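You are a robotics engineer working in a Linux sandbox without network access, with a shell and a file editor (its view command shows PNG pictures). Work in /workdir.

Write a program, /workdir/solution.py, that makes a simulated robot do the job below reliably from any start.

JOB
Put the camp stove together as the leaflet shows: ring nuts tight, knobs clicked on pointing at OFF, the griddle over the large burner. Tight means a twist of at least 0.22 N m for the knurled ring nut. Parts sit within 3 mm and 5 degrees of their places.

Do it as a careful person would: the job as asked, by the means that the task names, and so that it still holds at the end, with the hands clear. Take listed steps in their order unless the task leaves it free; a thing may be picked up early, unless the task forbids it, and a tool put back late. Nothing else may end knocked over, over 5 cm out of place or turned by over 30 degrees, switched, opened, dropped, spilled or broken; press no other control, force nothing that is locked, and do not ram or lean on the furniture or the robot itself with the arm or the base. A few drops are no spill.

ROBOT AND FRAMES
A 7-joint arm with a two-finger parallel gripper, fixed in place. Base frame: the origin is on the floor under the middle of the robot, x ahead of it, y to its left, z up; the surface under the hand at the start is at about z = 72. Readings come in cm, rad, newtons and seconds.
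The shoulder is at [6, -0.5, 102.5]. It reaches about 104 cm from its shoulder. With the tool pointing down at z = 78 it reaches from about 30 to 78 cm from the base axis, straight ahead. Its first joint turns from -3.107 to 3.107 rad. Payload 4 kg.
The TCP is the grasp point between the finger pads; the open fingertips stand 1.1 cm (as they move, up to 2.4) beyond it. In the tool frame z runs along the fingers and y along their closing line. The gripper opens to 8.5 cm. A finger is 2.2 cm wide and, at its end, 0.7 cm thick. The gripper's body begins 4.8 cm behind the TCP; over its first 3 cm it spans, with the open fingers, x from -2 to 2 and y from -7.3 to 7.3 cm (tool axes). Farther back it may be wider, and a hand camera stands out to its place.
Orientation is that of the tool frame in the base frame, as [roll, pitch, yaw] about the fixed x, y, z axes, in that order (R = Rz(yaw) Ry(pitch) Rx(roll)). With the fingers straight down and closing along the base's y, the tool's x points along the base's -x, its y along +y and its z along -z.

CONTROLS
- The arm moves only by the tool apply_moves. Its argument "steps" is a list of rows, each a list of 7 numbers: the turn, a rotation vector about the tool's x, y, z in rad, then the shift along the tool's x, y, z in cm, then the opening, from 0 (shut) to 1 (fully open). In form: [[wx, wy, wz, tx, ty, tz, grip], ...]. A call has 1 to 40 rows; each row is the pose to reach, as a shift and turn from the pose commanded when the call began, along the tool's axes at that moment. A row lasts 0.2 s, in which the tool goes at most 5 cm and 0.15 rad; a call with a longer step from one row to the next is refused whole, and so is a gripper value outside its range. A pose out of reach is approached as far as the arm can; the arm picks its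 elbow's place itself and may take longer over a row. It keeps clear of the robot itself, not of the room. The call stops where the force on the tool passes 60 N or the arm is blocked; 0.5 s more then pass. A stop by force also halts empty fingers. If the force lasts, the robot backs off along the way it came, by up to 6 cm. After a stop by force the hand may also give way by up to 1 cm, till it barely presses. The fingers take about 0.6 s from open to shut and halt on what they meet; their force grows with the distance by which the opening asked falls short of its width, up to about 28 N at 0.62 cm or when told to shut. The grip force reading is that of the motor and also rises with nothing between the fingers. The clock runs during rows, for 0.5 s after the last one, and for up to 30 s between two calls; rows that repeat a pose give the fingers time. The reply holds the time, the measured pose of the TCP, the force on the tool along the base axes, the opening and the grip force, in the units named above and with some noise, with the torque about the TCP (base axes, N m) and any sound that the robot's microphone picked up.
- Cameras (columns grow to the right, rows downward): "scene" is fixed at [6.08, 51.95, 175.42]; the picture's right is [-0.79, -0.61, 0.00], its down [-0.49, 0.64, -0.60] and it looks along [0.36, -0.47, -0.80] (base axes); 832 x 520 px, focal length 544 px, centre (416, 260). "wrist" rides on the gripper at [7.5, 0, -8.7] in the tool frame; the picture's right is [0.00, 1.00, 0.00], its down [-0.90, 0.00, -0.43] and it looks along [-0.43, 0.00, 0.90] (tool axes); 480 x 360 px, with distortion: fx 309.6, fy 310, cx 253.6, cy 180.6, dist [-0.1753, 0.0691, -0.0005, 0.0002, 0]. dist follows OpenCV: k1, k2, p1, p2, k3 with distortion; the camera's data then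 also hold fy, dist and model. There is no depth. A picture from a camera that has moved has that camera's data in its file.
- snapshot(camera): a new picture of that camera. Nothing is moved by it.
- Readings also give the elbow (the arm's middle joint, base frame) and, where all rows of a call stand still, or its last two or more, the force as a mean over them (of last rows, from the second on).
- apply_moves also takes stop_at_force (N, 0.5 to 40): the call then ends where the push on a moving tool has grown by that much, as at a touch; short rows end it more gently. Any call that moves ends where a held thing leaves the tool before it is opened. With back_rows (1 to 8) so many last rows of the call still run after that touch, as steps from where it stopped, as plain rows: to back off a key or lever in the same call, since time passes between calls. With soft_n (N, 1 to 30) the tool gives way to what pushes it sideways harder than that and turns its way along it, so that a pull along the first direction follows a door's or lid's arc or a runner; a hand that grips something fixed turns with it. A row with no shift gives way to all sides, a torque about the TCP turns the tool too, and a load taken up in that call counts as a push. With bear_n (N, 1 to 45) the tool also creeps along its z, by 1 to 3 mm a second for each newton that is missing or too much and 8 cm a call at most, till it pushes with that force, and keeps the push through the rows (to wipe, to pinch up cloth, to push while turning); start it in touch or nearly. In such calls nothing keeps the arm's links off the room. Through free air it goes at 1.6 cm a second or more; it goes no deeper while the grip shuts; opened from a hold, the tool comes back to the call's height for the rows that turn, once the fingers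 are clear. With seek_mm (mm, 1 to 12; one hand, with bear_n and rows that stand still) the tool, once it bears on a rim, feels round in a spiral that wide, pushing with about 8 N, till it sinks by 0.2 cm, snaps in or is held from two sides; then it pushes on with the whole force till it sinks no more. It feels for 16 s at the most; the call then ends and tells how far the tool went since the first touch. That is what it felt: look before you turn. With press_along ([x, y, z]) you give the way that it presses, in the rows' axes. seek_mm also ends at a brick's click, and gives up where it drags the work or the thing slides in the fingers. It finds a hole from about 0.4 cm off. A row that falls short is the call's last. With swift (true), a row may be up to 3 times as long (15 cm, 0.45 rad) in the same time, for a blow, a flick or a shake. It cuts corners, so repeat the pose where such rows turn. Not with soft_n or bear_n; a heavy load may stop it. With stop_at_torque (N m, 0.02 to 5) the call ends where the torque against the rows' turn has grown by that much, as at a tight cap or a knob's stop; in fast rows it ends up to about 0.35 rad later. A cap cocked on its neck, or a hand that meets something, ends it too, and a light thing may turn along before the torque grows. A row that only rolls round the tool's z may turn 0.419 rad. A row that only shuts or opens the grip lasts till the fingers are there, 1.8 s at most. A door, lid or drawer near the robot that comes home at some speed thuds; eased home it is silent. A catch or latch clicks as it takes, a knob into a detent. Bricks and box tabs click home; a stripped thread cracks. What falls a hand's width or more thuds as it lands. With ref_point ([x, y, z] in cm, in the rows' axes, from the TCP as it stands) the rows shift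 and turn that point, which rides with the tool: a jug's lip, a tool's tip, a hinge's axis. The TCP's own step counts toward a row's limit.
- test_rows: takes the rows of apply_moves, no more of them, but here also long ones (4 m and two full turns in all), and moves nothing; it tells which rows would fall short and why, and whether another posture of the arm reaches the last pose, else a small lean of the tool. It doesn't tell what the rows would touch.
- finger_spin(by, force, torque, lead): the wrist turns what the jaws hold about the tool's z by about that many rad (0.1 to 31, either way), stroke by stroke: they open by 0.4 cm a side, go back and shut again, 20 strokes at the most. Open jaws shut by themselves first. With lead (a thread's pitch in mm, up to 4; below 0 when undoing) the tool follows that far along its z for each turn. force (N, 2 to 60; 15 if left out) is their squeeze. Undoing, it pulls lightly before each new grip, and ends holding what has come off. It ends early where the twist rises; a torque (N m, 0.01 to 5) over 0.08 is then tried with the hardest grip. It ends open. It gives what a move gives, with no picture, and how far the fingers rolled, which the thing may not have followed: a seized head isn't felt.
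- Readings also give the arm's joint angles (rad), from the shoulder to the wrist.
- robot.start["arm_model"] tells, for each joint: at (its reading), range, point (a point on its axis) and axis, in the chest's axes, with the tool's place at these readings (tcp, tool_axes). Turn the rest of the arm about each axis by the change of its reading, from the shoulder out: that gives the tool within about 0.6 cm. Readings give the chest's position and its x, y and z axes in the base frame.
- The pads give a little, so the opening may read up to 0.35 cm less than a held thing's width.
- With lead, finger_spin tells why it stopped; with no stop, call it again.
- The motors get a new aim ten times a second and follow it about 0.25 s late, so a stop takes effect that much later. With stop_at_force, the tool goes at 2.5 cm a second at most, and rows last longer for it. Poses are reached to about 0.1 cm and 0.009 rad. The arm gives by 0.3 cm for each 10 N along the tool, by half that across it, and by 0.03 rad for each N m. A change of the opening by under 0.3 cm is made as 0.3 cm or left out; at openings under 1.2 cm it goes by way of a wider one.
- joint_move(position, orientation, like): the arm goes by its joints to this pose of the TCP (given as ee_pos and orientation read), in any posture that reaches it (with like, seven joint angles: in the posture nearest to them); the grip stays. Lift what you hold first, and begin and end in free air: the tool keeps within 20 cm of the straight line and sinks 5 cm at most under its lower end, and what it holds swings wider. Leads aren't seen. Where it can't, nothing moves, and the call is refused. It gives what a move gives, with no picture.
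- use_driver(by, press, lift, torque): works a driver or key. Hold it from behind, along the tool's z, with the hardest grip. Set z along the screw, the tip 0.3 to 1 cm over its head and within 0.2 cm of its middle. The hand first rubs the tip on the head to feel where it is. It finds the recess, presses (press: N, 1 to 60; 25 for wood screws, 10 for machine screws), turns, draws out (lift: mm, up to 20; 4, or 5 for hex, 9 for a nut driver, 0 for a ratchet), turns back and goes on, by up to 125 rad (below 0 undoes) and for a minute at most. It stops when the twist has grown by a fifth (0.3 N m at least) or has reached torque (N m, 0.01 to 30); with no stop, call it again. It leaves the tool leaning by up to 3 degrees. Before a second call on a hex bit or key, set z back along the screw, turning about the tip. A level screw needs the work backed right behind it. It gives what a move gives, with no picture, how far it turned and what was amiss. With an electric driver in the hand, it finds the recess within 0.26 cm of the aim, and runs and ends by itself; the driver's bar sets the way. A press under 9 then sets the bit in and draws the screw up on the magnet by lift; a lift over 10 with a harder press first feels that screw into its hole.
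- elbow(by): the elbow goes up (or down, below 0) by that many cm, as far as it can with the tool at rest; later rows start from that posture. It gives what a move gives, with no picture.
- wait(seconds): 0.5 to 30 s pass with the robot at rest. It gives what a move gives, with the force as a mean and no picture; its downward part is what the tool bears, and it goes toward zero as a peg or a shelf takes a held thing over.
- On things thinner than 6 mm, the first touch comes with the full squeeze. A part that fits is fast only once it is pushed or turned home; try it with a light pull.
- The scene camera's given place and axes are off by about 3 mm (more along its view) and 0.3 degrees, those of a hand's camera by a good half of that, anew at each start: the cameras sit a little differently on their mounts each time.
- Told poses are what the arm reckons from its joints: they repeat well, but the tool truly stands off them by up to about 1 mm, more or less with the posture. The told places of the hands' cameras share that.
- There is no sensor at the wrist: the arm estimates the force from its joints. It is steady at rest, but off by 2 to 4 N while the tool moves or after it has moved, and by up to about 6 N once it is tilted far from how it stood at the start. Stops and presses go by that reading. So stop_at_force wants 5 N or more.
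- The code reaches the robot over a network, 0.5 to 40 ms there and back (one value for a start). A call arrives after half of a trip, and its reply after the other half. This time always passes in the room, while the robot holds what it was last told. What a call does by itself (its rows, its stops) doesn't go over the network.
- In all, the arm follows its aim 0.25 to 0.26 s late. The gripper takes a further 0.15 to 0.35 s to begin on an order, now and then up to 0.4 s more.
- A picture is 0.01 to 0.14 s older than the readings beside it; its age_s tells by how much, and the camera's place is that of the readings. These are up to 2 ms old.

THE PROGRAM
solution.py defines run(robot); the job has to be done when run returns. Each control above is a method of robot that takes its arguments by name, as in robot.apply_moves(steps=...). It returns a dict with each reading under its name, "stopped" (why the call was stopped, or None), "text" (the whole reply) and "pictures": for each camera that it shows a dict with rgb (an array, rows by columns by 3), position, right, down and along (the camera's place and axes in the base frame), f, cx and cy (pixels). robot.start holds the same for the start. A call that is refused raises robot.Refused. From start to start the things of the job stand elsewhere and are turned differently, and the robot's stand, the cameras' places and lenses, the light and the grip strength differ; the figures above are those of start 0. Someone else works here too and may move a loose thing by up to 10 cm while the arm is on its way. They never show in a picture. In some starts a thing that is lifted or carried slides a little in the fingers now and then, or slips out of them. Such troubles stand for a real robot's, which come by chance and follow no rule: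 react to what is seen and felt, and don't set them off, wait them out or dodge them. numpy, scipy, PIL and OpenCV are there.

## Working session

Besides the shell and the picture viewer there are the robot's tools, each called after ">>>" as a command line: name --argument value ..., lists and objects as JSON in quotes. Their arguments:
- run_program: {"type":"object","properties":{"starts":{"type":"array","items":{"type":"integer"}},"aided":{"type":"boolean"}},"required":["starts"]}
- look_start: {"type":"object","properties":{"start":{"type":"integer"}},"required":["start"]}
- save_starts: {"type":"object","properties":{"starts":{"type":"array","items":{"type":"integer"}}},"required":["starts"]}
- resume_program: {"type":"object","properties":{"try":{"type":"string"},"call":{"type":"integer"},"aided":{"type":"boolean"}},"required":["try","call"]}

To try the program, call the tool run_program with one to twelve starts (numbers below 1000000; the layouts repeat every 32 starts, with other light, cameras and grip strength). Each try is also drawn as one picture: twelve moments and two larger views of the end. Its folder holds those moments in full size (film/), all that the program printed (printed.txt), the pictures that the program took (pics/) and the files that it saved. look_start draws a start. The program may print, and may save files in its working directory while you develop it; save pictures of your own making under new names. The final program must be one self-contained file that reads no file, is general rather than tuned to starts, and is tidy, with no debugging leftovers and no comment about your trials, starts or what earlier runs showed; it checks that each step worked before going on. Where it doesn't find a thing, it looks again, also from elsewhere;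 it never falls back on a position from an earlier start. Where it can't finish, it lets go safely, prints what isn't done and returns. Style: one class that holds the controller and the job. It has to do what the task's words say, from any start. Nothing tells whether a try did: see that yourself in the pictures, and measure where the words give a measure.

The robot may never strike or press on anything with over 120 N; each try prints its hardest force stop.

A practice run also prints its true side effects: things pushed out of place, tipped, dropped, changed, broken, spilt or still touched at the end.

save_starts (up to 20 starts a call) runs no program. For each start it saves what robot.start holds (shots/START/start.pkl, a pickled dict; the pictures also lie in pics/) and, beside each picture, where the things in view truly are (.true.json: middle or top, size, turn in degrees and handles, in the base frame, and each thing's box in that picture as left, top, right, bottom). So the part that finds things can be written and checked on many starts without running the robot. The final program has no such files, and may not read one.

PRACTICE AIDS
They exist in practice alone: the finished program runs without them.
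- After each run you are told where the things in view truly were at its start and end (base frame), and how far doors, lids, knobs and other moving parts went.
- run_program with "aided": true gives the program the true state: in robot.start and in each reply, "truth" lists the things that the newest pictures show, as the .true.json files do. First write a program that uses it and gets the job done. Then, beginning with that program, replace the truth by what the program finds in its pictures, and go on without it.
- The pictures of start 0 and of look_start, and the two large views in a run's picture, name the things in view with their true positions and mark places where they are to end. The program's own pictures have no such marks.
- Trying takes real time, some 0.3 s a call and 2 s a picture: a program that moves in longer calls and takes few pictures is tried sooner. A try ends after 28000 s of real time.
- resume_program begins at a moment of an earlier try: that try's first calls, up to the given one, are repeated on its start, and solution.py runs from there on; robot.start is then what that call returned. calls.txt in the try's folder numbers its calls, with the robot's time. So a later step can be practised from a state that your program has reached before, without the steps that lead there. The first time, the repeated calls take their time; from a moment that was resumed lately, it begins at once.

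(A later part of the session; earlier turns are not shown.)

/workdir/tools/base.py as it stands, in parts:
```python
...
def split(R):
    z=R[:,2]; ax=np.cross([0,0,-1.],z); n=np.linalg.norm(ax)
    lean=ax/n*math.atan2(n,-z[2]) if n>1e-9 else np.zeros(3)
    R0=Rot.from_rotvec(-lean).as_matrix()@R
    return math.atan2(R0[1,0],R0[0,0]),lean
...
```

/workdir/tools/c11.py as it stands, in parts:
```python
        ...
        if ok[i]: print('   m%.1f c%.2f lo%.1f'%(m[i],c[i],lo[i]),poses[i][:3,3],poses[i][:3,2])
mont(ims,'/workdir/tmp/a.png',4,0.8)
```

>>> run_program --starts '[217,218,219,220,221,222,223,224,225,226,227,228]'

```text
start 217: the program ran to its end; ended at 1317 s after 548 calls; force stops 0; side effects: none; picture: runs/051_start217/film.png
truly, at the start (base frame, cm): camp stove body middle [34.5, 42.5, 75.9], turned -42.0 degrees; drip bowl middle [62.0, 40.9, 72.7], turned -49.0 degrees; large burner cup middle [59.2, 26.3, 73.2], turned -87.0 degrees; large flame ring middle [50.6, 19.0, 72.7], turned -9.0 degrees; large burner top middle [2.2, 51.0, 72.6], turned -48.0 degrees; pan support middle [33.1, 76.3, 75.3], turned -7.0 degrees; drip bowl middle [71.7, 31.4, 72.7], turned 47.0 degrees; small burner cup middle [48.4, 9.2, 73.2], turned -59.0 degrees; small flame ring middle [64.3, 20.7, 72.7], turned -39.0 degrees; small burner top middle [74.0, 18.6, 72.6], turned 19.0 degrees; pan support middle [16.6, 81.8, 75.3], turned -129.0 degrees; short wind shield middle [41.5, 59.9, 78.0], turned -29.0 degrees; short wind shield middle [54.4, 52.7, 78.0], turned -29.0 degrees; long wind shield middle [50.0, 60.0, 78.0], turned -29.0 degrees; pitta griddle middle [17.5, 60.6, 73.8], turned -35.0 degrees; knurled ring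 nut middle [41.7, 14.8, 72.5], turned 40.0 degrees
truly, at the end (base frame, cm): camp stove body middle [34.4, 42.5, 75.9], turned -42.0 degrees; drip bowl middle [29.7, 48.0, 77.7], turned -76.0 degrees; large burner cup middle [29.7, 48.0, 79.8], turned -78.0 degrees; pan support middle [29.7, 47.9, 80.3], turned 48.0 degrees; drip bowl middle [40.5, 38.4, 77.7], turned 63.0 degrees; small burner top middle [40.5, 38.4, 82.0], turned 24.0 degrees; pan support middle [40.5, 38.4, 80.3], turned 138.0 degrees; short wind shield middle [25.0, 52.8, 82.0], turned 48.0 degrees; short wind shield middle [45.8, 34.1, 82.0], turned 48.0 degrees; long wind shield middle [40.0, 48.6, 82.0], turned -42.0 degrees; pitta griddle middle [29.7, 48.0, 84.7], turned -42.0 degrees; control knob middle [26.0, 39.0, 78.4], turned -42.0 degrees; knurled ring nut middle [29.7, 48.0, 77.8], turned -9.0 degrees; control knob middle [32.0, 33.7, 78.4], turned -42.0 degrees; slotted shield stand middle [49.0, 58.2, 73.4], turned -31.0 degrees

start 218: the program ran to its end; ended at 1069 s after 448 calls; force stops 0; side effects: none; picture: runs/051_start218/film.png
truly, at the start (base frame, cm): camp stove body middle [38.6, 38.6, 75.9], turned -45.0 degrees; drip bowl middle [65.7, 33.0, 72.7], turned -41.0 degrees; large burner cup middle [36.8, 17.9, 73.2], turned -134.0 degrees; large flame ring middle [60.0, 13.1, 72.7], turned -173.0 degrees; large burner top middle [2.5, 62.6, 72.6], turned 104.0 degrees; pan support middle [30.8, 64.0, 75.3], turned -45.0 degrees; drip bowl middle [78.6, 5.7, 72.7], turned -120.0 degrees; small burner cup middle [44.4, 11.7, 73.2], turned -132.0 degrees; small flame ring middle [67.1, 18.1, 72.7], turned 17.0 degrees; small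 burner top middle [75.7, 19.5, 72.6], turned -46.0 degrees; pan support middle [23.6, 77.3, 75.3], turned -24.0 degrees; short wind shield middle [44.7, 58.4, 78.0], turned -54.0 degrees; short wind shield middle [53.4, 46.4, 78.0], turned -54.0 degrees; long wind shield middle [52.5, 54.8, 78.0], turned -54.0 degrees; pitta griddle middle [19.1, 52.6, 73.8], turned -62.0 degrees; knurled ring nut middle [57.1, 26.2, 72.5], turned -14.0 degrees
truly, at the end (base frame, cm): camp stove body middle [38.6, 38.6, 75.9], turned -45.0 degrees; drip bowl middle [44.4, 34.2, 77.7], turned -26.0 degrees; pan support middle [34.2, 44.4, 80.3], turned -45.0 degrees; drip bowl middle [34.3, 44.4, 77.7], turned -74.0 degrees; small burner cup middle [44.4, 34.3, 79.8], turned -101.0 degrees; small flame ring middle [44.4, 34.4, 81.2], turned 46.0 degrees; small burner top middle [44.5, 34.4, 82.0], turned -16.0 degrees; pan support middle [44.4, 34.2, 80.3], turned -45.0 degrees; short wind shield middle [29.7, 49.6, 82.0], turned 45.0 degrees; short wind shield middle [49.5, 29.8, 82.0], turned 45.0 degrees; long wind shield middle [44.4, 44.4, 82.0], turned -45.0 degrees; pitta griddle middle [34.3, 44.5, 84.7], turned -45.0 degrees; control knob middle [30.0, 35.6, 78.4], turned -45.0 degrees; knurled ring nut middle [44.4, 34.3, 77.8], turned -133.0 degrees; control knob middle [35.6, 30.0, 78.4], turned -45.0 degrees; slotted shield stand middle [50.7, 53.5, 73.4], turned -54.0 degrees

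start 219: the program ran to its end; ended at 1127 s after 466 calls; force stops 0; side effects: none; picture: runs/051_start219/film.png
truly, at the start (base frame, cm): camp stove body middle [44.7, 5.6, 75.9], turned -90.0 degrees; drip bowl middle [62.6, -17.6, 72.7], turned 50.0 degrees; large burner cup middle [34.8, -37.8, 73.2], turned -18.0 degrees; large flame ring middle [30.2, -22.9, 72.7], turned 108.0 degrees; large burner top middle [28.3, 27.0, 72.6], turned 12.0 degrees; pan support middle [73.6, 2.8, 75.3], turned -90.0 degrees; drip bowl middle [58.3, -38.0, 72.7], turned -42.0 degrees; small burner cup middle [37.6, -17.2, 73.2], turned -175.0 degrees; small flame ring middle [52.2, -26.8, 72.7], turned 52.0 degrees; small burner top middle [41.4, -44.9, 72.6], turned -170.0 degrees; pan support middle [62.3, 27.0, 75.3], turned -1.0 degrees; short wind shield middle [59.1, 13.0, 78.0], turned -91.0 degrees; short wind shield middle [59.0, -1.8, 78.0], turned -91.0 degrees; long wind shield middle [63.2, 5.6, 78.0], turned -91.0 degrees; pitta griddle middle [40.8, 29.3, 73.8], turned -101.0 degrees; knurled ring nut middle [30.0, -9.8, 72.5], turned -45.0 degrees
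truly, at the end (base frame, cm): camp stove body middle [44.7, 5.6, 75.9], turned -90.0 degrees; drip bowl middle [45.7, -1.5, 77.7], turned -55.0 degrees; pan support middle [45.7, 12.8, 80.3], turned -90.0 degrees; drip bowl middle [45.7, 12.8, 77.7], turned 3.0 degrees; small burner cup middle [45.7, -1.5, 79.8], turned -143.0 degrees; small burner top middle [45.8, -1.5, 82.0], turned -123.0 degrees; pan support middle [45.7, -1.6, 80.3], turned 1.0 degrees; short wind shield middle [46.0, 19.6, 82.0], turned 0.0 degrees; short wind shield middle [46.2, -8.3, 82.0], turned 0.0 degrees; long wind shield middle [52.6, 5.7, 82.0], turned -90.0 degrees; pitta griddle middle [45.6, 12.9, 84.7], turned -89.0 degrees; knurled ring nut middle [45.7, -1.6, 77.8], turned 44.0 degrees; control knob middle [36.4, 9.6, 78.4], turned -90.0 degrees; control knob middle [36.5, 1.6, 78.4], turned -89.0 degrees; slotted shield stand middle [61.1, 5.6, 73.4], turned -91.0 degrees

start 220: the program ran to its end; ended at 1211 s after 505 calls; force stops 0; side effects: none; picture: runs/051_start220/film.png
truly, at the start (base frame, cm): camp stove body middle [35.6, -19.5, 75.9], turned -137.0 degrees; drip bowl middle [9.5, -64.1, 72.7], turned -52.0 degrees; large burner cup middle [13.0, -36.6, 73.2], turned 158.0 degrees; large flame ring middle [19.7, -47.6, 72.7], turned -136.0 degrees; large burner top middle [72.2, 0.5, 72.6], turned -138.0 degrees; pan support middle [64.0, -16.6, 75.3], turned -135.0 degrees; drip bowl middle [22.3, -69.2, 72.7], turned -120.0 degrees; small burner cup middle [32.2, -53.9, 73.2], turned -141.0 degrees; small flame ring middle [28.3, -60.4, 72.7], turned -138.0 degrees; small burner top middle [-1.5, -42.4, 72.6], turned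 131.0 degrees; pan support middle [81.8, -18.7, 75.3], turned -121.0 degrees; short wind shield middle [52.5, -27.3, 78.0], turned -108.0 degrees; short wind shield middle [47.9, -41.3, 78.0], turned -108.0 degrees; long wind shield middle [54.2, -35.6, 78.0], turned -108.0 degrees; pitta griddle middle [51.6, 0.8, 73.8], turned -135.0 degrees; knurled ring nut middle [13.7, -27.3, 72.5], turned -123.0 degrees
truly, at the end (base frame, cm): camp stove body middle [35.6, -19.5, 75.9], turned -137.0 degrees; drip bowl middle [31.0, -25.1, 77.7], turned -25.0 degrees; pan support middle [31.0, -25.1, 80.3], turned -137.0 degrees; drip bowl middle [41.6, -15.4, 77.7], turned -64.0 degrees; small burner cup middle [31.0, -25.2, 79.8], turned -110.0 degrees; small flame ring middle [31.1, -25.2, 81.2], turned -115.0 degrees; small burner top middle [31.2, -25.2, 82.0], turned -171.0 degrees; pan support middle [41.6, -15.3, 80.3], turned -137.0 degrees; short wind shield middle [46.9, -11.1, 82.0], turned -47.0 degrees; short wind shield middle [26.1, -30.3, 82.0], turned -47.0 degrees; long wind shield middle [41.2, -25.6, 82.0], turned -137.0 degrees; pitta griddle middle [41.7, -15.3, 84.7], turned -137.0 degrees; knurled ring nut middle [41.6, -15.4, 77.8], turned -82.0 degrees; control knob middle [27.1, -16.2, 78.4], turned -137.0 degrees; control knob middle [33.0, -10.8, 78.4], turned -137.0 degrees; slotted shield stand middle [52.2, -34.9, 73.4], turned -108.0 degrees

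start 221: the program ran to its end; ended at 1045 s after 423 calls; force stops 0; side effects: none; picture: runs/051_start221/film.png
truly, at the start (base frame, cm): camp stove body middle [29.0, 36.9, 75.9], turned 134.0 degrees; drip bowl middle [57.2, 29.5, 72.7], turned 44.0 degrees; large burner cup middle [45.1, 14.5, 73.2], turned -32.0 degrees; large flame ring middle [48.6, 4.5, 72.7], turned -110.0 degrees; large burner top middle [2.7, 73.4, 72.6], turned -132.0 degrees; pan support middle [22.5, 67.3, 75.3], turned -79.0 degrees; drip bowl middle [66.6, 22.0, 72.7], turned -56.0 degrees; small burner cup middle [59.0, 40.2, 73.2], turned 132.0 degrees; small flame ring middle [56.0, 18.8, 72.7], turned 155.0 degrees; small burner top middle [62.7, 2.8, 72.6], turned 75.0 degrees; pan support middle [11.5, 80.8, 75.3], turned -30.0 degrees; short wind shield middle [37.0, 54.6, 78.0], turned -46.0 degrees; short wind shield middle [47.4, 44.0, 78.0], turned -46.0 degrees; long wind shield middle [45.2, 52.2, 78.0], turned -46.0 degrees; pitta griddle middle [10.3, 53.1, 73.8], turned -138.0 degrees; knurled ring nut middle [41.7, 21.2, 72.5], turned -150.0 degrees
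truly, at the end (base frame, cm): camp stove body middle [29.0, 36.9, 75.9], turned 134.0 degrees; drip bowl middle [33.4, 31.0, 77.7], turned 118.0 degrees; pan support middle [33.4, 31.1, 80.3], turned -136.0 degrees; drip bowl middle [23.4, 41.4, 77.7], turned -12.0 degrees; small burner cup middle [23.3, 41.3, 79.8], turned 176.0 degrees; small flame ring middle [23.3, 41.3, 81.2], turned -161.0 degrees; small burner top middle [23.3, 41.3, 82.0], turned 146.0 degrees; pan support middle [23.3, 41.5, 80.3], turned -46.0 degrees; short wind shield middle [37.7, 25.8, 82.0], turned 44.0 degrees; short wind shield middle [18.3, 46.0, 82.0], turned 44.0 degrees; long wind shield middle [23.1, 31.2, 82.0], turned -46.0 degrees; pitta griddle middle [33.4, 31.1, 84.7], turned 134.0 degrees; knurled ring nut middle [23.3, 41.4, 77.8], turned -90.0 degrees; control knob middle [37.7, 39.7, 78.4], turned 134.0 degrees; control knob middle [32.2, 45.4, 78.4], turned 134.0 degrees; slotted shield stand middle [43.7, 50.8, 73.4], turned -47.0 degrees

start 222: the program ran to its end; ended at 1080 s after 435 calls; force stops 0; side effects: none; picture: runs/051_start222/film.png
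truly, at the start (base frame, cm): camp stove body middle [38.6, 34.9, 75.9], turned -40.0 degrees; drip bowl middle [67.3, 56.4, 72.7], turned 123.0 degrees; large burner cup middle [77.0, -5.5, 73.2], turned -61.0 degrees; large flame ring middle [56.5, 4.8, 72.7], turned 112.0 degrees; large burner top middle [8.3, 60.9, 72.6], turned -66.0 degrees; pan support middle [36.3, 68.2, 75.3], turned -10.0 degrees; drip bowl middle [68.1, 15.8, 72.7], turned 107.0 degrees; small burner cup middle [78.4, 26.0, 73.2], turned 120.0 degrees; small flame ring middle [76.2, 8.0, 72.7], turned 153.0 degrees; small burner top middle [85.9, 9.1, 72.6], turned 131.0 degrees; pan support middle [14.7, 76.2, 75.3], turned 100.0 degrees; short wind shield middle [47.7, 50.9, 78.0], turned -48.0 degrees; short wind shield middle [57.7, 39.9, 78.0], turned -48.0 degrees; long wind shield middle [55.8, 48.2, 78.0], turned -48.0 degrees; pitta griddle middle [20.3, 50.2, 73.8], turned -43.0 degrees; knurled ring nut middle [51.4, 11.3, 72.5], turned 34.0 degrees
truly, at the end (base frame, cm): camp stove body middle [38.6, 34.9, 75.9], turned -40.0 degrees; drip bowl middle [44.7, 31.1, 77.7], turned 128.0 degrees; pan support middle [44.7, 31.1, 80.3], turned -40.0 degrees; drip bowl middle [33.8, 40.3, 77.7], turned 142.0 degrees; small burner top middle [44.8, 31.0, 82.0], turned 161.0 degrees; pan support middle [33.7, 40.3, 80.3], turned 50.0 degrees; short wind shield middle [28.9, 44.8, 82.0], turned 50.0 degrees; short wind shield middle [50.3, 27.1, 82.0], turned 50.0 degrees; long wind shield middle [43.9, 41.2, 82.0], turned -40.0 degrees; pitta griddle middle [33.6, 40.2, 84.7], turned -39.0 degrees; knurled ring nut middle [33.7, 40.3, 77.8], turned 68.0 degrees; control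 knob middle [30.3, 31.2, 78.4], turned -39.0 degrees; control knob middle [36.4, 26.0, 78.4], turned -40.0 degrees; slotted shield stand middle [54.6, 47.1, 73.4], turned -48.0 degrees

start 223: the program ran to its end; ended at 1094 s after 436 calls; force stops 0; side effects: none; picture: runs/051_start223/film.png
truly, at the start (base frame, cm): camp stove body middle [44.6, 0.0, 75.9], turned -90.0 degrees; drip bowl middle [63.9, -23.7, 72.7], turned 28.0 degrees; large burner cup middle [29.8, -18.2, 73.2], turned 92.0 degrees; large flame ring middle [30.7, -34.8, 72.7], turned -110.0 degrees; large burner top middle [36.6, 49.6, 72.6], turned -66.0 degrees; pan support middle [74.9, 30.1, 75.3], turned 16.0 degrees; drip bowl middle [55.5, -42.0, 72.7], turned 3.0 degrees; small burner cup middle [33.8, -46.8, 73.2], turned -91.0 degrees; small flame ring middle [47.1, -30.9, 72.7], turned -40.0 degrees; small burner top middle [40.3, -31.5, 72.6], turned 6.0 degrees; pan support middle [55.5, 39.2, 75.3], turned 107.0 degrees; short wind shield middle [63.5, 10.1, 78.0], turned -94.0 degrees; short wind shield middle [62.4, -4.6, 78.0], turned -94.0 degrees; long wind shield middle [67.1, 2.5, 78.0], turned -94.0 degrees; pitta griddle middle [38.5, 30.7, 73.8], turned 94.0 degrees; knurled ring nut middle [28.7, -24.6, 72.5], turned -7.0 degrees
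truly, at the end (base frame, cm): camp stove body middle [44.6, 0.0, 75.9], turned -90.0 degrees; drip bowl middle [45.7, -7.1, 77.7], turned -47.0 degrees; pan support middle [45.6, 7.3, 80.3], turned 0.0 degrees; drip bowl middle [45.7, 7.2, 77.7], turned 47.0 degrees; small burner cup middle [45.6, -7.2, 79.8], turned -34.0 degrees; small flame ring middle [45.6, -7.3, 81.2], turned -10.0 degrees; small burner top middle [45.6, -7.2, 82.0], turned 36.0 degrees; pan support middle [45.7, -7.0, 80.3], turned 0.0 degrees; short wind shield middle [46.1, 13.8, 82.0], turned 0.0 degrees; short wind shield middle [46.1, -14.0, 82.0], turned 0.0 degrees; long wind shield middle [52.8, 0.0, 82.0], turned -90.0 degrees; pitta griddle middle [45.6, 7.2, 84.7], turned 90.0 degrees; knurled ring nut middle [45.6, -7.2, 77.8], turned 23.0 degrees; control knob middle [36.4, 4.0, 78.4], turned -90.0 degrees; control knob middle [36.4, -4.0, 78.4], turned -89.0 degrees; slotted shield stand middle [65.2, 2.6, 73.4], turned -95.0 degrees

start 224: the program ran to its end; ended at 1055 s after 434 calls; force stops 0; side effects: none; picture: runs/051_start224/film.png
truly, at the start (base frame, cm): camp stove body middle [50.0, -1.2, 75.9], turned -90.0 degrees; drip bowl middle [66.2, -27.7, 72.7], turned 151.0 degrees; large burner cup middle [45.0, -54.6, 73.2], turned -125.0 degrees; large flame ring middle [48.4, -25.7, 72.7], turned -71.0 degrees; large burner top middle [31.0, 14.3, 72.6], turned 157.0 degrees; pan support middle [68.7, 29.5, 75.3], turned -106.0 degrees; drip bowl middle [66.5, -41.9, 72.7], turned 92.0 degrees; small burner cup middle [35.1, -14.6, 73.2], turned 138.0 degrees; small flame ring middle [51.5, -34.4, 72.7], turned 13.0 degrees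; small burner top middle [43.6, -34.5, 72.6], turned -7.0 degrees; pan support middle [53.7, 42.8, 75.3], turned 164.0 degrees; short wind shield middle [65.9, 2.1, 78.0], turned -91.0 degrees; short wind shield middle [65.7, -12.7, 78.0], turned -91.0 degrees; long wind shield middle [70.0, -5.4, 78.0], turned -91.0 degrees; pitta griddle middle [49.4, 23.4, 73.8], turned -130.0 degrees; knurled ring nut middle [37.5, -23.1, 72.5], turned -63.0 degrees
truly, at the end (base frame, cm): camp stove body middle [50.0, -1.2, 75.9], turned -90.0 degrees; drip bowl middle [50.9, -8.4, 77.7], turned 90.0 degrees; pan support middle [51.0, 6.0, 80.3], turned -90.0 degrees; drip bowl middle [51.0, 5.9, 77.7], turned 136.0 degrees; small burner top middle [50.9, -8.5, 82.0], turned 29.0 degrees; pan support middle [50.9, -8.4, 80.3], turned 90.0 degrees; short wind shield middle [51.3, 12.9, 82.0], turned 0.0 degrees; short wind shield middle [51.4, -15.0, 82.0], turned 0.0 degrees; long wind shield middle [58.0, -1.2, 82.0], turned -90.0 degrees; pitta griddle middle [51.0, 6.0, 84.7], turned -90.0 degrees; control knob middle [41.8, 2.7, 78.4], turned -90.0 degrees; knurled ring nut middle [50.9, 6.0, 77.8], turned 87.0 degrees; control knob middle [41.8, -5.3, 78.4], turned -90.0 degrees; slotted shield stand middle [68.6, -5.4, 73.4], turned -91.0 degrees

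start 225: the program ran to its end; ended at 1226 s after 506 calls; force stops 0; side effects: none; picture: runs/051_start225/film.png
truly, at the start (base frame, cm): camp stove body middle [36.8, 31.3, 75.9], turned -44.0 degrees; drip bowl middle [53.6, 57.2, 72.7], turned -67.0 degrees; large burner cup middle [49.1, 1.5, 73.2], turned 30.0 degrees; large flame ring middle [59.0, -4.1, 72.7], turned -106.0 degrees; large burner top middle [1.2, 67.2, 72.6], turned 31.0 degrees; pan support middle [35.1, 60.5, 75.3], turned -122.0 degrees; drip bowl middle [71.8, 19.4, 72.7], turned 123.0 degrees; small burner cup middle [68.3, 30.1, 73.2], turned 168.0 degrees; small flame ring middle [67.5, 9.0, 72.7], turned -30.0 degrees; small burner top middle [61.4, 23.6, 72.6], turned -107.0 degrees; pan support middle [24.1, 73.5, 75.3], turned 8.0 degrees; short wind shield middle [44.2, 45.0, 78.0], turned -46.0 degrees; short wind shield middle [54.4, 34.2, 78.0], turned -46.0 degrees; long wind shield middle [52.4, 42.5, 78.0], turned -46.0 degrees; pitta griddle middle [15.0, 42.7, 73.8], turned -42.0 degrees; knurled ring nut middle [53.8, 7.9, 72.5], turned -129.0 degrees
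truly, at the end (base frame, cm): camp stove body middle [36.8, 31.3, 75.9], turned -44.0 degrees; drip bowl middle [42.8, 27.0, 77.7], turned -80.0 degrees; pan support middle [42.8, 27.1, 80.3], turned -134.0 degrees; drip bowl middle [32.3, 37.1, 77.7], turned 151.0 degrees; small burner top middle [42.8, 27.1, 82.0], turned -90.0 degrees; pan support middle [32.3, 37.1, 80.3], turned -43.0 degrees; short wind shield middle [27.7, 42.0, 82.0], turned 46.0 degrees; short wind shield middle [47.8, 22.8, 82.0], turned 46.0 degrees; long wind shield middle [42.5, 37.3, 82.0], turned -44.0 degrees; pitta griddle middle [32.2, 37.0, 84.7], turned -44.0 degrees; knurled ring nut middle [32.3, 37.0, 77.8], turned -99.0 degrees; control knob middle [28.3, 28.1, 78.4], turned -43.0 degrees; control knob middle [34.0, 22.6, 78.4], turned -43.0 degrees; slotted shield stand middle [51.2, 41.4, 73.4], turned -47.0 degrees

start 226: the program ran to its end; ended at 1077 s after 430 calls; force stops 0; side effects: none; picture: runs/051_start226/film.png
truly, at the start (base frame, cm): camp stove body middle [34.4, 36.0, 75.9], turned -44.0 degrees; drip bowl middle [65.5, 28.8, 72.7], turned -35.0 degrees; large burner cup middle [40.2, 8.4, 73.2], turned -83.0 degrees; large flame ring middle [53.1, 0.0, 72.7], turned -100.0 degrees; large burner top middle [-0.8, 63.4, 72.6], turned 141.0 degrees; pan support middle [27.4, 65.5, 75.3], turned -51.0 degrees; drip bowl middle [72.7, 12.8, 72.7], turned 126.0 degrees; small burner cup middle [59.5, 21.5, 73.2], turned 132.0 degrees; small flame ring middle [57.3, 9.0, 72.7], turned -17.0 degrees; small burner top middle [46.2, 19.1, 72.6], turned -70.0 degrees; pan support middle [10.7, 76.4, 75.3], turned -118.0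 degrees; short wind shield middle [43.6, 49.3, 78.0], turned -46.0 degrees; short wind shield middle [53.9, 38.7, 78.0], turned -46.0 degrees; long wind shield middle [51.7, 47.0, 78.0], turned -46.0 degrees; pitta griddle middle [12.7, 53.3, 73.8], turned -33.0 degrees; knurled ring nut middle [49.3, 13.5, 72.5], turned 46.0 degrees
truly, at the end (base frame, cm): camp stove body middle [34.4, 36.1, 75.9], turned -44.0 degrees; drip bowl middle [40.2, 31.6, 77.7], turned 24.0 degrees; large burner cup middle [29.9, 41.8, 79.8], turned -6.0 degrees; pan support middle [29.9, 41.7, 80.3], turned -44.0 degrees; drip bowl middle [29.9, 41.8, 77.7], turned 172.0 degrees; small burner top middle [40.2, 31.7, 82.0], turned -24.0 degrees; pan support middle [40.2, 31.6, 80.3], turned -134.0 degrees; short wind shield middle [25.3, 46.8, 82.0], turned 46.0 degrees; short wind shield middle [45.4, 27.2, 82.0], turned 46.0 degrees; long wind shield middle [40.2, 41.9, 82.0], turned -44.0 degrees; pitta griddle middle [29.9, 41.8, 84.7], turned -44.0 degrees; knurled ring nut middle [29.9, 41.8, 77.8], turned 47.0 degrees; control knob middle [25.8, 33.0, 78.4], turned -44.0 degrees; control knob middle [31.5, 27.4, 78.4], turned -44.0 degrees; slotted shield stand middle [50.4, 45.7, 73.4], turned -46.0 degrees

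start 227: the program ran to its end; ended at 1139 s after 468 calls; force stops 0; side effects: none; picture: runs/051_start227/film.png
truly, at the start (base frame, cm): camp stove body middle [44.6, 5.0, 75.9], turned -90.0 degrees; drip bowl middle [60.0, -18.3, 72.7], turned -74.0 degrees; large burner cup middle [33.8, -38.2, 73.2], turned 125.0 degrees; large flame ring middle [41.4, -26.5, 72.7], turned -92.0 degrees; large burner top middle [32.8, 30.7, 72.6], turned 122.0 degrees; pan support middle [65.7, 27.0, 75.3], turned 131.0 degrees; drip bowl middle [60.6, -33.9, 72.7], turned 9.0 degrees; small burner cup middle [51.1, -38.0, 73.2], turned 167.0 degrees; small flame ring middle [50.6, -30.7, 72.7], turned 149.0 degrees; small burner top middle [31.1, -25.7, 72.6], turned -10.0 degrees; pan support middle [48.8, 50.3, 75.3], turned 7.0 degrees; short wind shield middle [63.1, 10.3, 78.0], turned -91.0 degrees; short wind shield middle [62.9, -4.5, 78.0], turned -91.0 degrees; long wind shield middle [67.2, 2.9, 78.0], turned -91.0 degrees; pitta griddle middle [44.6, 28.4, 73.8], turned -88.0 degrees; knurled ring nut middle [41.4, -15.3, 72.5], turned 28.0 degrees
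truly, at the end (base frame, cm): camp stove body middle [44.6, 5.0, 75.9], turned -90.0 degrees; drip bowl middle [45.7, -2.2, 77.7], turned 46.0 degrees; large burner cup middle [45.7, 12.2, 79.8], turned -145.0 degrees; pan support middle [45.6, 12.2, 80.3], turned -180.0 degrees; drip bowl middle [45.6, 12.1, 77.7], turned 53.0 degrees; small burner top middle [45.7, -2.2, 82.0], turned 35.0 degrees; pan support middle [45.7, -2.2, 80.3], turned -89.0 degrees; short wind shield middle [46.1, 19.1, 82.0], turned 0.0 degrees; short wind shield middle [46.0, -9.1, 82.0], turned 0.0 degrees; long wind shield middle [52.8, 5.0, 82.0], turned -90.0 degrees; pitta griddle middle [45.5, 12.2, 84.7], turned -90.0 degrees; control knob middle [36.4, 9.0, 78.4], turned -91.0 degrees; knurled ring nut middle [45.6, 12.2, 77.8], turned -70.0 degrees; control knob middle [36.4, 1.0, 78.4], turned -90.0 degrees; slotted shield stand middle [65.3, 2.9, 73.4], turned -92.0 degrees

start 228: the program ran to its end; ended at 1059 s after 427 calls; force stops 0; side effects: none; picture: runs/051_start228/film.png
truly, at the start (base frame, cm): camp stove body middle [42.1, 42.1, 75.9], turned -45.0 degrees; drip bowl middle [75.9, 1.3, 72.7], turned 97.0 degrees; large burner cup middle [36.3, 27.4, 73.2], turned 140.0 degrees; large flame ring middle [55.6, 9.7, 72.7], turned -115.0 degrees; pan support middle [56.9, 67.3, 75.3], turned -128.0 degrees; drip bowl middle [81.8, 20.8, 72.7], turned 5.0 degrees; small burner cup middle [67.7, 43.0, 73.2], turned -79.0 degrees; small flame ring middle [57.6, 20.7, 72.7], turned -70.0 degrees; small burner top middle [66.7, 34.6, 72.6], turned 146.0 degrees; pan support middle [48.3, 81.1, 75.3], turned 85.0 degrees; short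 wind shield middle [46.1, 59.1, 78.0], turned -45.0 degrees; short wind shield middle [56.6, 48.7, 78.0], turned -45.0 degrees; long wind shield middle [54.3, 56.9, 78.0], turned -45.0 degrees; pitta griddle middle [26.7, 65.9, 73.8], turned 62.0 degrees; knurled ring nut middle [49.5, 19.6, 72.5], turned 78.0 degrees; control knob middle [63.8, 7.1, 73.1], turned 140.0 degrees
truly, at the end (base frame, cm): camp stove body middle [42.2, 42.1, 75.9], turned -45.0 degrees; drip bowl middle [47.9, 37.8, 77.7], turned 128.0 degrees; pan support middle [37.8, 48.0, 80.3], turned -135.0 degrees; drip bowl middle [37.7, 47.9, 77.7], turned 36.0 degrees; small burner cup middle [47.9, 37.8, 79.8], turned -82.0 degrees; small flame ring middle [47.8, 37.8, 81.2], turned -57.0 degrees; small burner top middle [47.8, 37.8, 82.0], turned 161.0 degrees; pan support middle [47.8, 37.8, 80.3], turned 135.0 degrees; short wind shield middle [33.3, 53.1, 82.0], turned 45.0 degrees; short wind shield middle [53.1, 33.3, 82.0], turned 45.0 degrees; long wind shield middle [47.8, 47.7, 82.0], turned -45.0 degrees; pitta griddle middle [37.8, 48.0, 84.7], turned 135.0 degrees; control knob middle [33.5, 39.2, 78.4], turned -45.0 degrees; knurled ring nut middle [48.0, 37.7, 77.8], turned 79.0 degrees; control knob middle [39.2, 33.5, 78.4], turned -45.0 degrees; slotted shield stand middle [52.8, 55.3, 73.4], turned -44.0 degrees
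```

```bash
cd /workdir && cat > tools/e1.py <<'EOF'
import numpy as np, re
from scipy.optimize import least_squares
# start: stove x y yaw ; kind x y ...  (as told after the run, rounded to 1 mm / 1 degree)
D={217:'34.4 42.5 -42 p 29.7 48.0 p 29.7 48.0 p 29.7 47.9 p 40.5 38.4 p 40.5 38.4 s 25.0 52.8 s 45.8 34.1 l 40.0 48.6 p 29.7 48.0 k 26.0 39.0 n 29.7 48.0 k 32.0 33.7',
218:'38.6 38.6 -45 p 44.4 34.2 p 34.2 44.4 p 34.3 44.4 p 44.4 34.3 p 44.4 34.4 p 44.5 34.4 s 29.7 49.6 s 49.5 29.8 l 44.4 44.4 p 34.3 44.5 k 30.0 35.6 n 44.4 34.3 k 35.6 30.0',
219:'44.7 5.6 -90 p 45.7 -1.5 p 45.7 12.8 p 45.8 -1.5 p 45.7 -1.6 s 46.0 19.6 s 46.2 -8.3 l 52.6 5.7 p 45.6 12.9 n 45.7 -1.6 k 36.4 9.6 k 36.5 1.6',
220:'35.6 -19.5 -137 p 31.0 -25.1 p 41.6 -15.4 p 31.0 -25.2 p 31.1 -25.2 p 31.2 -25.2 p 41.6 -15.3 s 46.9 -11.1 s 26.1 -30.3 l 41.2 -25.6 p 41.7 -15.3 n 41.6 -15.4 k 27.1 -16.2 k 33.0 -10.8',
221:'29.0 36.9 134 p 33.4 31.0 p 33.4 31.1 p 23.4 41.4 p 23.3 41.3 p 23.3 41.5 s 37.7 25.8 s 18.3 46.0 l 23.1 31.2 n 23.3 41.4 k 37.7 39.7 k 32.2 45.4',
222:'38.6 34.9 -40 p 44.7 31.1 p 33.8 40.3 p 44.8 31.0 p 33.7 40.3 s 28.9 44.8 s 50.3 27.1 l 43.9 41.2 p 33.6 40.2 n 33.7 40.3 k 30.3 31.2 k 36.4 26.0',
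223:'44.6 0.0 -90 p 45.7 -7.1 p 45.6 7.3 p 45.7 7.2 p 45.6 -7.2 p 45.6 -7.3 p 45.7 -7.0 s 46.1 13.8 s 46.1 -14.0 l 52.8 0.0 p 45.6 7.2 n 45.6 -7.2 k 36.4 4.0 k 36.4 -4.0',
224:'50.0 -1.2 -90 p 50.9 -8.4 p 51.0 6.0 p 51.0 5.9 p 50.9 -8.5 s 51.3 12.9 s 51.4 -15.0 l 58.0 -1.2 k 41.8 2.7 n 50.9 6.0 k 41.8 -5.3',
225:'36.8 31.3 -44 p 42.8 27.0 p 42.8 27.1 p 32.3 37.1 s 27.7 42.0 s 47.8 22.8 l 42.5 37.3 p 32.2 37.0 n 32.3 37.0 k 28.3 28.1 k 34.0 22.6',
226:'34.4 36.1 -44 p 40.2 31.6 p 29.9 41.8 p 29.9 41.7 p 40.2 31.7 s 25.3 46.8 s 45.4 27.2 l 40.2 41.9 n 29.9 41.8 k 25.8 33.0 k 31.5 27.4',
227:'44.6 5.0 -90 p 45.7 -2.2 p 45.7 12.2 p 45.6 12.2 p 45.6 12.1 s 46.1 19.1 s 46.0 -9.1 l 52.8 5.0 p 45.5 12.2 k 36.4 9.0 n 45.6 12.2 k 36.4 1.0',
228:'42.2 42.1 -45 p 47.9 37.8 p 37.8 48.0 p 37.7 47.9 p 47.8 37.8 s 33.3 53.1 s 53.1 33.3 l 47.8 47.7 k 33.5 39.2 n 48.0 37.7 k 39.2 33.5'}
P={'p':[(-7.2,1),(7.2,1)],'n':[(-7.2,1),(7.2,1)],'k':[(-4,-8.2),(4,-8.2)],'s':[(-14,1.4),(14,1.4)],'l':[(0,8.2)]}
for s,t in D.items():
    w=t.split(); st=np.array(w[:3],float); it=[(w[i],np.array(w[i+1:i+3],float)) for i in range(3,len(w),3)]
    def offs(x):
        a=np.radians(x[2]); R=np.array([[np.cos(a),-np.sin(a)],[np.sin(a),np.cos(a)]])
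        return [min(((p-x[:2])@R-q for q in P[k]),key=np.linalg.norm) for k,p in it]
    W={'p':.35,'n':1,'k':1,'s':0,'l':0}
    x=least_squares(lambda x:np.r_[x[:2]-st[:2],(x[2]-st[2])*.1,np.concatenate([o*W[k] for o,(k,_) in zip(offs(x),it)])],st).x
    o=offs(x)
    print(s,'round parts max %.2f'%max(np.linalg.norm(a) for a,(k,_) in zip(o,it) if k in 'pnk'),'shields',[(k,*a.round(2).tolist(),round(float(np.linalg.norm(a)),2)) for a,(k,_) in zip(o,it) if k in 'sl'])
EOF
python3 tools/e1.py; grep -h -A14 "STEP.*shield" runs/0[23]*_start*/log.txt | grep "  seat.*TRUE" | grep -o "tilt [0-9]*" | sort | uniq -c; cat runs/051_start*/printed.txt | wc -c; python3 - <<'EOF'
import cv2,glob,numpy as np
ims=[]
for d in sorted(glob.glob('/workdir/runs/051_start*')):
    im=cv2.imread(sorted(glob.glob(d+'/film/*.png'))[-1]); hsv=cv2.cvtColor(im,cv2.COLOR_BGR2HSV)
    m=((hsv[...,0]>60)&(hsv[...,0]<85)&(hsv[...,1]>70)).astype(np.float32); y,x=np.unravel_index(cv2.GaussianBlur(m,(0,0),25).argmax(),m.shape)
    h=im.shape[0]//6; y=int(np.clip(y-h//4,h,im.shape[0]-h)); x=int(np.clip(x,h,im.shape[1]-h))
    c=cv2.resize(im[y-h:y+h,x-h:x+h],(360,360),interpolation=cv2.INTER_CUBIC); cv2.putText(c,d[-3:],(4,18),0,.6,(0,255,255),2); ims.append(c)
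cv2.imwrite('/workdir/tmp/a.png',np.vstack([np.hstack(ims[i:i+4]) for i in (0,4,8)]))
EOF
```

```text
217 round parts max 0.10 shields [('s', 0.1, 0.07, 0.12), ('s', 0.07, -0.12, 0.14), ('l', 0.11, 0.08, 0.13)]
218 round parts max 0.16 shields [('s', -0.04, 0.11, 0.11), ('s', -0.04, 0.02, 0.04), ('l', 0.05, -0.02, 0.05)]
219 round parts max 0.12 shields [('s', 0.03, -0.01, 0.03), ('s', -0.07, 0.07, 0.1), ('l', -0.05, -0.27, 0.27)]
220 round parts max 0.18 shields [('s', 0.01, 0.07, 0.07), ('s', 0.31, 0.04, 0.32), ('l', 0.04, 0.04, 0.06)]
221 round parts max 0.14 shields [('s', -0.0, 0.03, 0.03), ('s', 0.0, 0.02, 0.02), ('l', 0.0, 0.02, 0.02)]
222 round parts max 0.15 shields [('s', 0.21, -0.03, 0.21), ('s', -0.02, 0.13, 0.13), ('l', 0.02, 0.04, 0.04)]
223 round parts max 0.21 shields [('s', 0.21, 0.1, 0.23), ('s', 0.01, 0.08, 0.08), ('l', 0.02, -0.01, 0.02)]
224 round parts max 0.14 shields [('s', -0.12, -0.0, 0.12), ('s', -0.22, -0.06, 0.23), ('l', 0.01, -0.18, 0.18)]
225 round parts max 0.11 shields [('s', 0.01, 0.04, 0.04), ('s', -0.19, 0.05, 0.2), ('l', -0.04, 0.07, 0.08)]
226 round parts max 0.16 shields [('s', 0.01, -0.05, 0.05), ('s', 0.08, -0.05, 0.1), ('l', 0.1, 0.04, 0.11)]
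227 round parts max 0.10 shields [('s', -0.1, 0.1, 0.14), ('s', 0.1, -0.01, 0.1), ('l', 0.0, -0.0, 0.0)]
228 round parts max 0.18 shields [('s', -0.04, 0.05, 0.07), ('s', -0.04, 0.12, 0.13), ('l', 0.01, -0.28, 0.28)]
     16 tilt 0
      1 tilt 1
      2 tilt 2
      1 tilt 3
0
```

View /workdir/tmp/a.png

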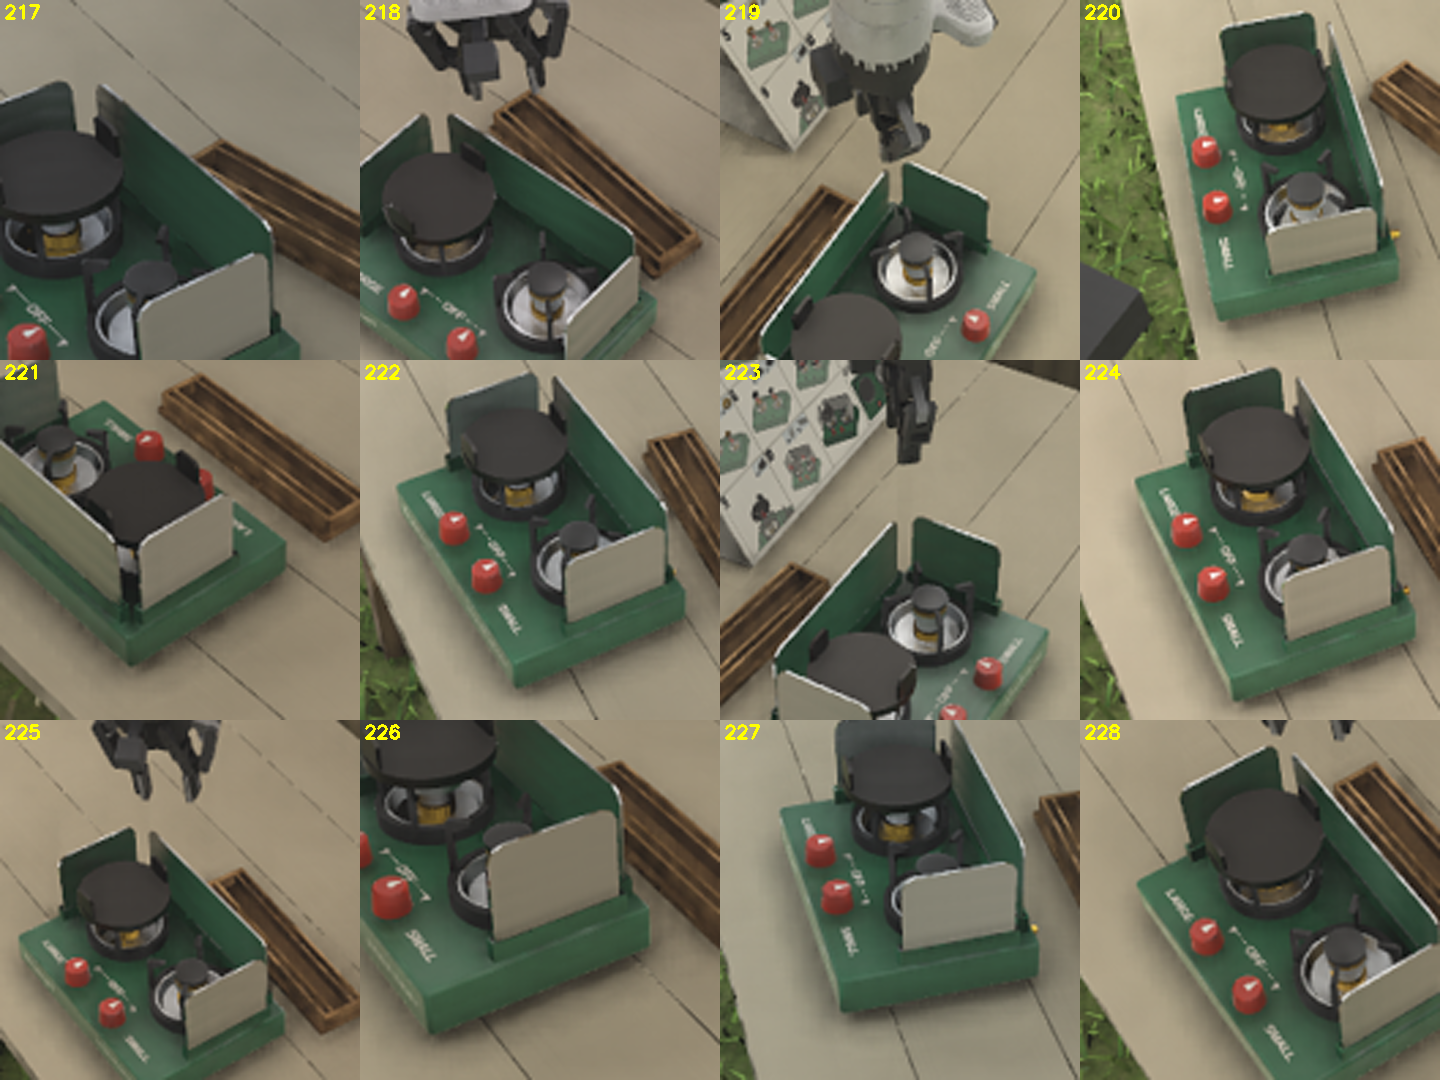

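```bash
cd /workdir && cmp solution.py tmp/final_051.py && wc -l solution.py && ls && ls tools src && ls -d */051* 2>/dev/null | head -20
```

```text
1853 solution.py
pics
runs
shots
solution.py
src
start0
tmp
tools
src:
10_geometry.py
20_outlines.py
25_hand.py
30_vision.py
32_strays.py
35_fixtures.py
40_space.py
45_steps.py
50_job.py

tools:
base.py
build.py
c1.py
c10.py
c11.py
c12.py
c2.py
c3.py
c4.py
c5.py
c6.py
c7.py
c8.py
c9.py
cal1.py
data.py
dbg.py
e1.py
ed.py
ex1.py
ex2.py
ex3.py
ex4.py
ex5.py
ex6.py
geo.py
h.py
handbox.py
k1.py
lay.py
m.py
map.py
meas1.py
meas2.py
meas3.py
mont.py
q.py
q2.py
r1.py
r2.py
r3.py
raw.py
s.py
t1.py
t10.py
t11.py
t12.py
t13.py
t14.py
t15.py
t16.py
t17.py
t18.py
t19.py
t2.py
t20.py
t21.py
t22.py
t23.py
t24.py
t25.py
t26.py
t27.py
t28.py
t29.py
t3.py
t30.py
t31.py
t32.py
t33.py
t34.py
t35.py
t4.py
t40.py
t41.py
t42.py
t5.py
t6.py
t7.py
t8.py
t9.py
u.py
v.py
x_data.py
x_drop.py
x_e2e.py
x_face.py
x_flip.py
x_knob.py
x_knob2.py
x_knob3.py
x_knob4.py
x_knob5.py
x_probe.py
x_shield.py
x_shield2.py
x_sup.py
z.py
runs/051_start217
runs/051_start218
runs/051_start219
runs/051_start220
runs/051_start221
runs/051_start222
runs/051_start223
runs/051_start224
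runs/051_start225
runs/051_start226
runs/051_start227
runs/051_start228
```

```bash
cd /workdir && cat tools/m.py && cat tools/build.py
```

```text
# m.py RUN cols scale n,n,n : montage of raw pictures
import sys,cv2,numpy as np,glob
run,cols,sc=sys.argv[1],int(sys.argv[2]),float(sys.argv[3])
fs=sorted(glob.glob(f'/workdir/runs/{run}/pics/*_wrist.png'),key=lambda f:int(f.split('/')[-1].split('_')[0]))
num=[int(f.split('/')[-1].split('_')[0]) for f in fs]
ims=[]
for a in sys.argv[4].split(','):
    lo,hi=(a.split('-')*2)[:2] if '-' in a else (a,a)
    for n,f in zip(num,fs):
        if int(lo)<=n<=int(hi):
            im=cv2.resize(cv2.imread(f),None,fx=sc,fy=sc,interpolation=cv2.INTER_AREA); cv2.putText(im,str(n),(4,16),0,.55,(0,255,255),2); ims.append(im)
while len(ims)%cols: ims.append(ims[0]*0)
cv2.imwrite('/workdir/tmp/a.png',np.vstack([np.hstack(ims[i:i+cols]) for i in range(0,len(ims),cols)]))
"""build.py [final | dbg | resume RUN STEP]"""
import sys, glob, pickle, base64
src=''.join(open(f).read() for f in sorted(glob.glob('/workdir/src/[0-8]*.py')))
mode=sys.argv[1] if len(sys.argv)>1 else 'dbg'
if mode!='final':
    dbg=open('/workdir/tools/dbg.py').read()
    if mode=='resume':
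        n,state=pickle.load(open(f'/workdir/runs/{sys.argv[2]}/meta.pkl','rb'))['step'+sys.argv[3]]
        dbg=dbg.replace('_RESUME = None',f'_RESUME = ({n}, {base64.b64encode(state)!r}, {int(sys.argv[4]) if sys.argv[4:] else 99})'); print('resume at call',n)
    import os
    src+=dbg+(open(os.environ['X']).read() if os.environ.get('X') else '')
compile(src,'solution.py','exec')
open('/workdir/solution.py','w').write(src)
```

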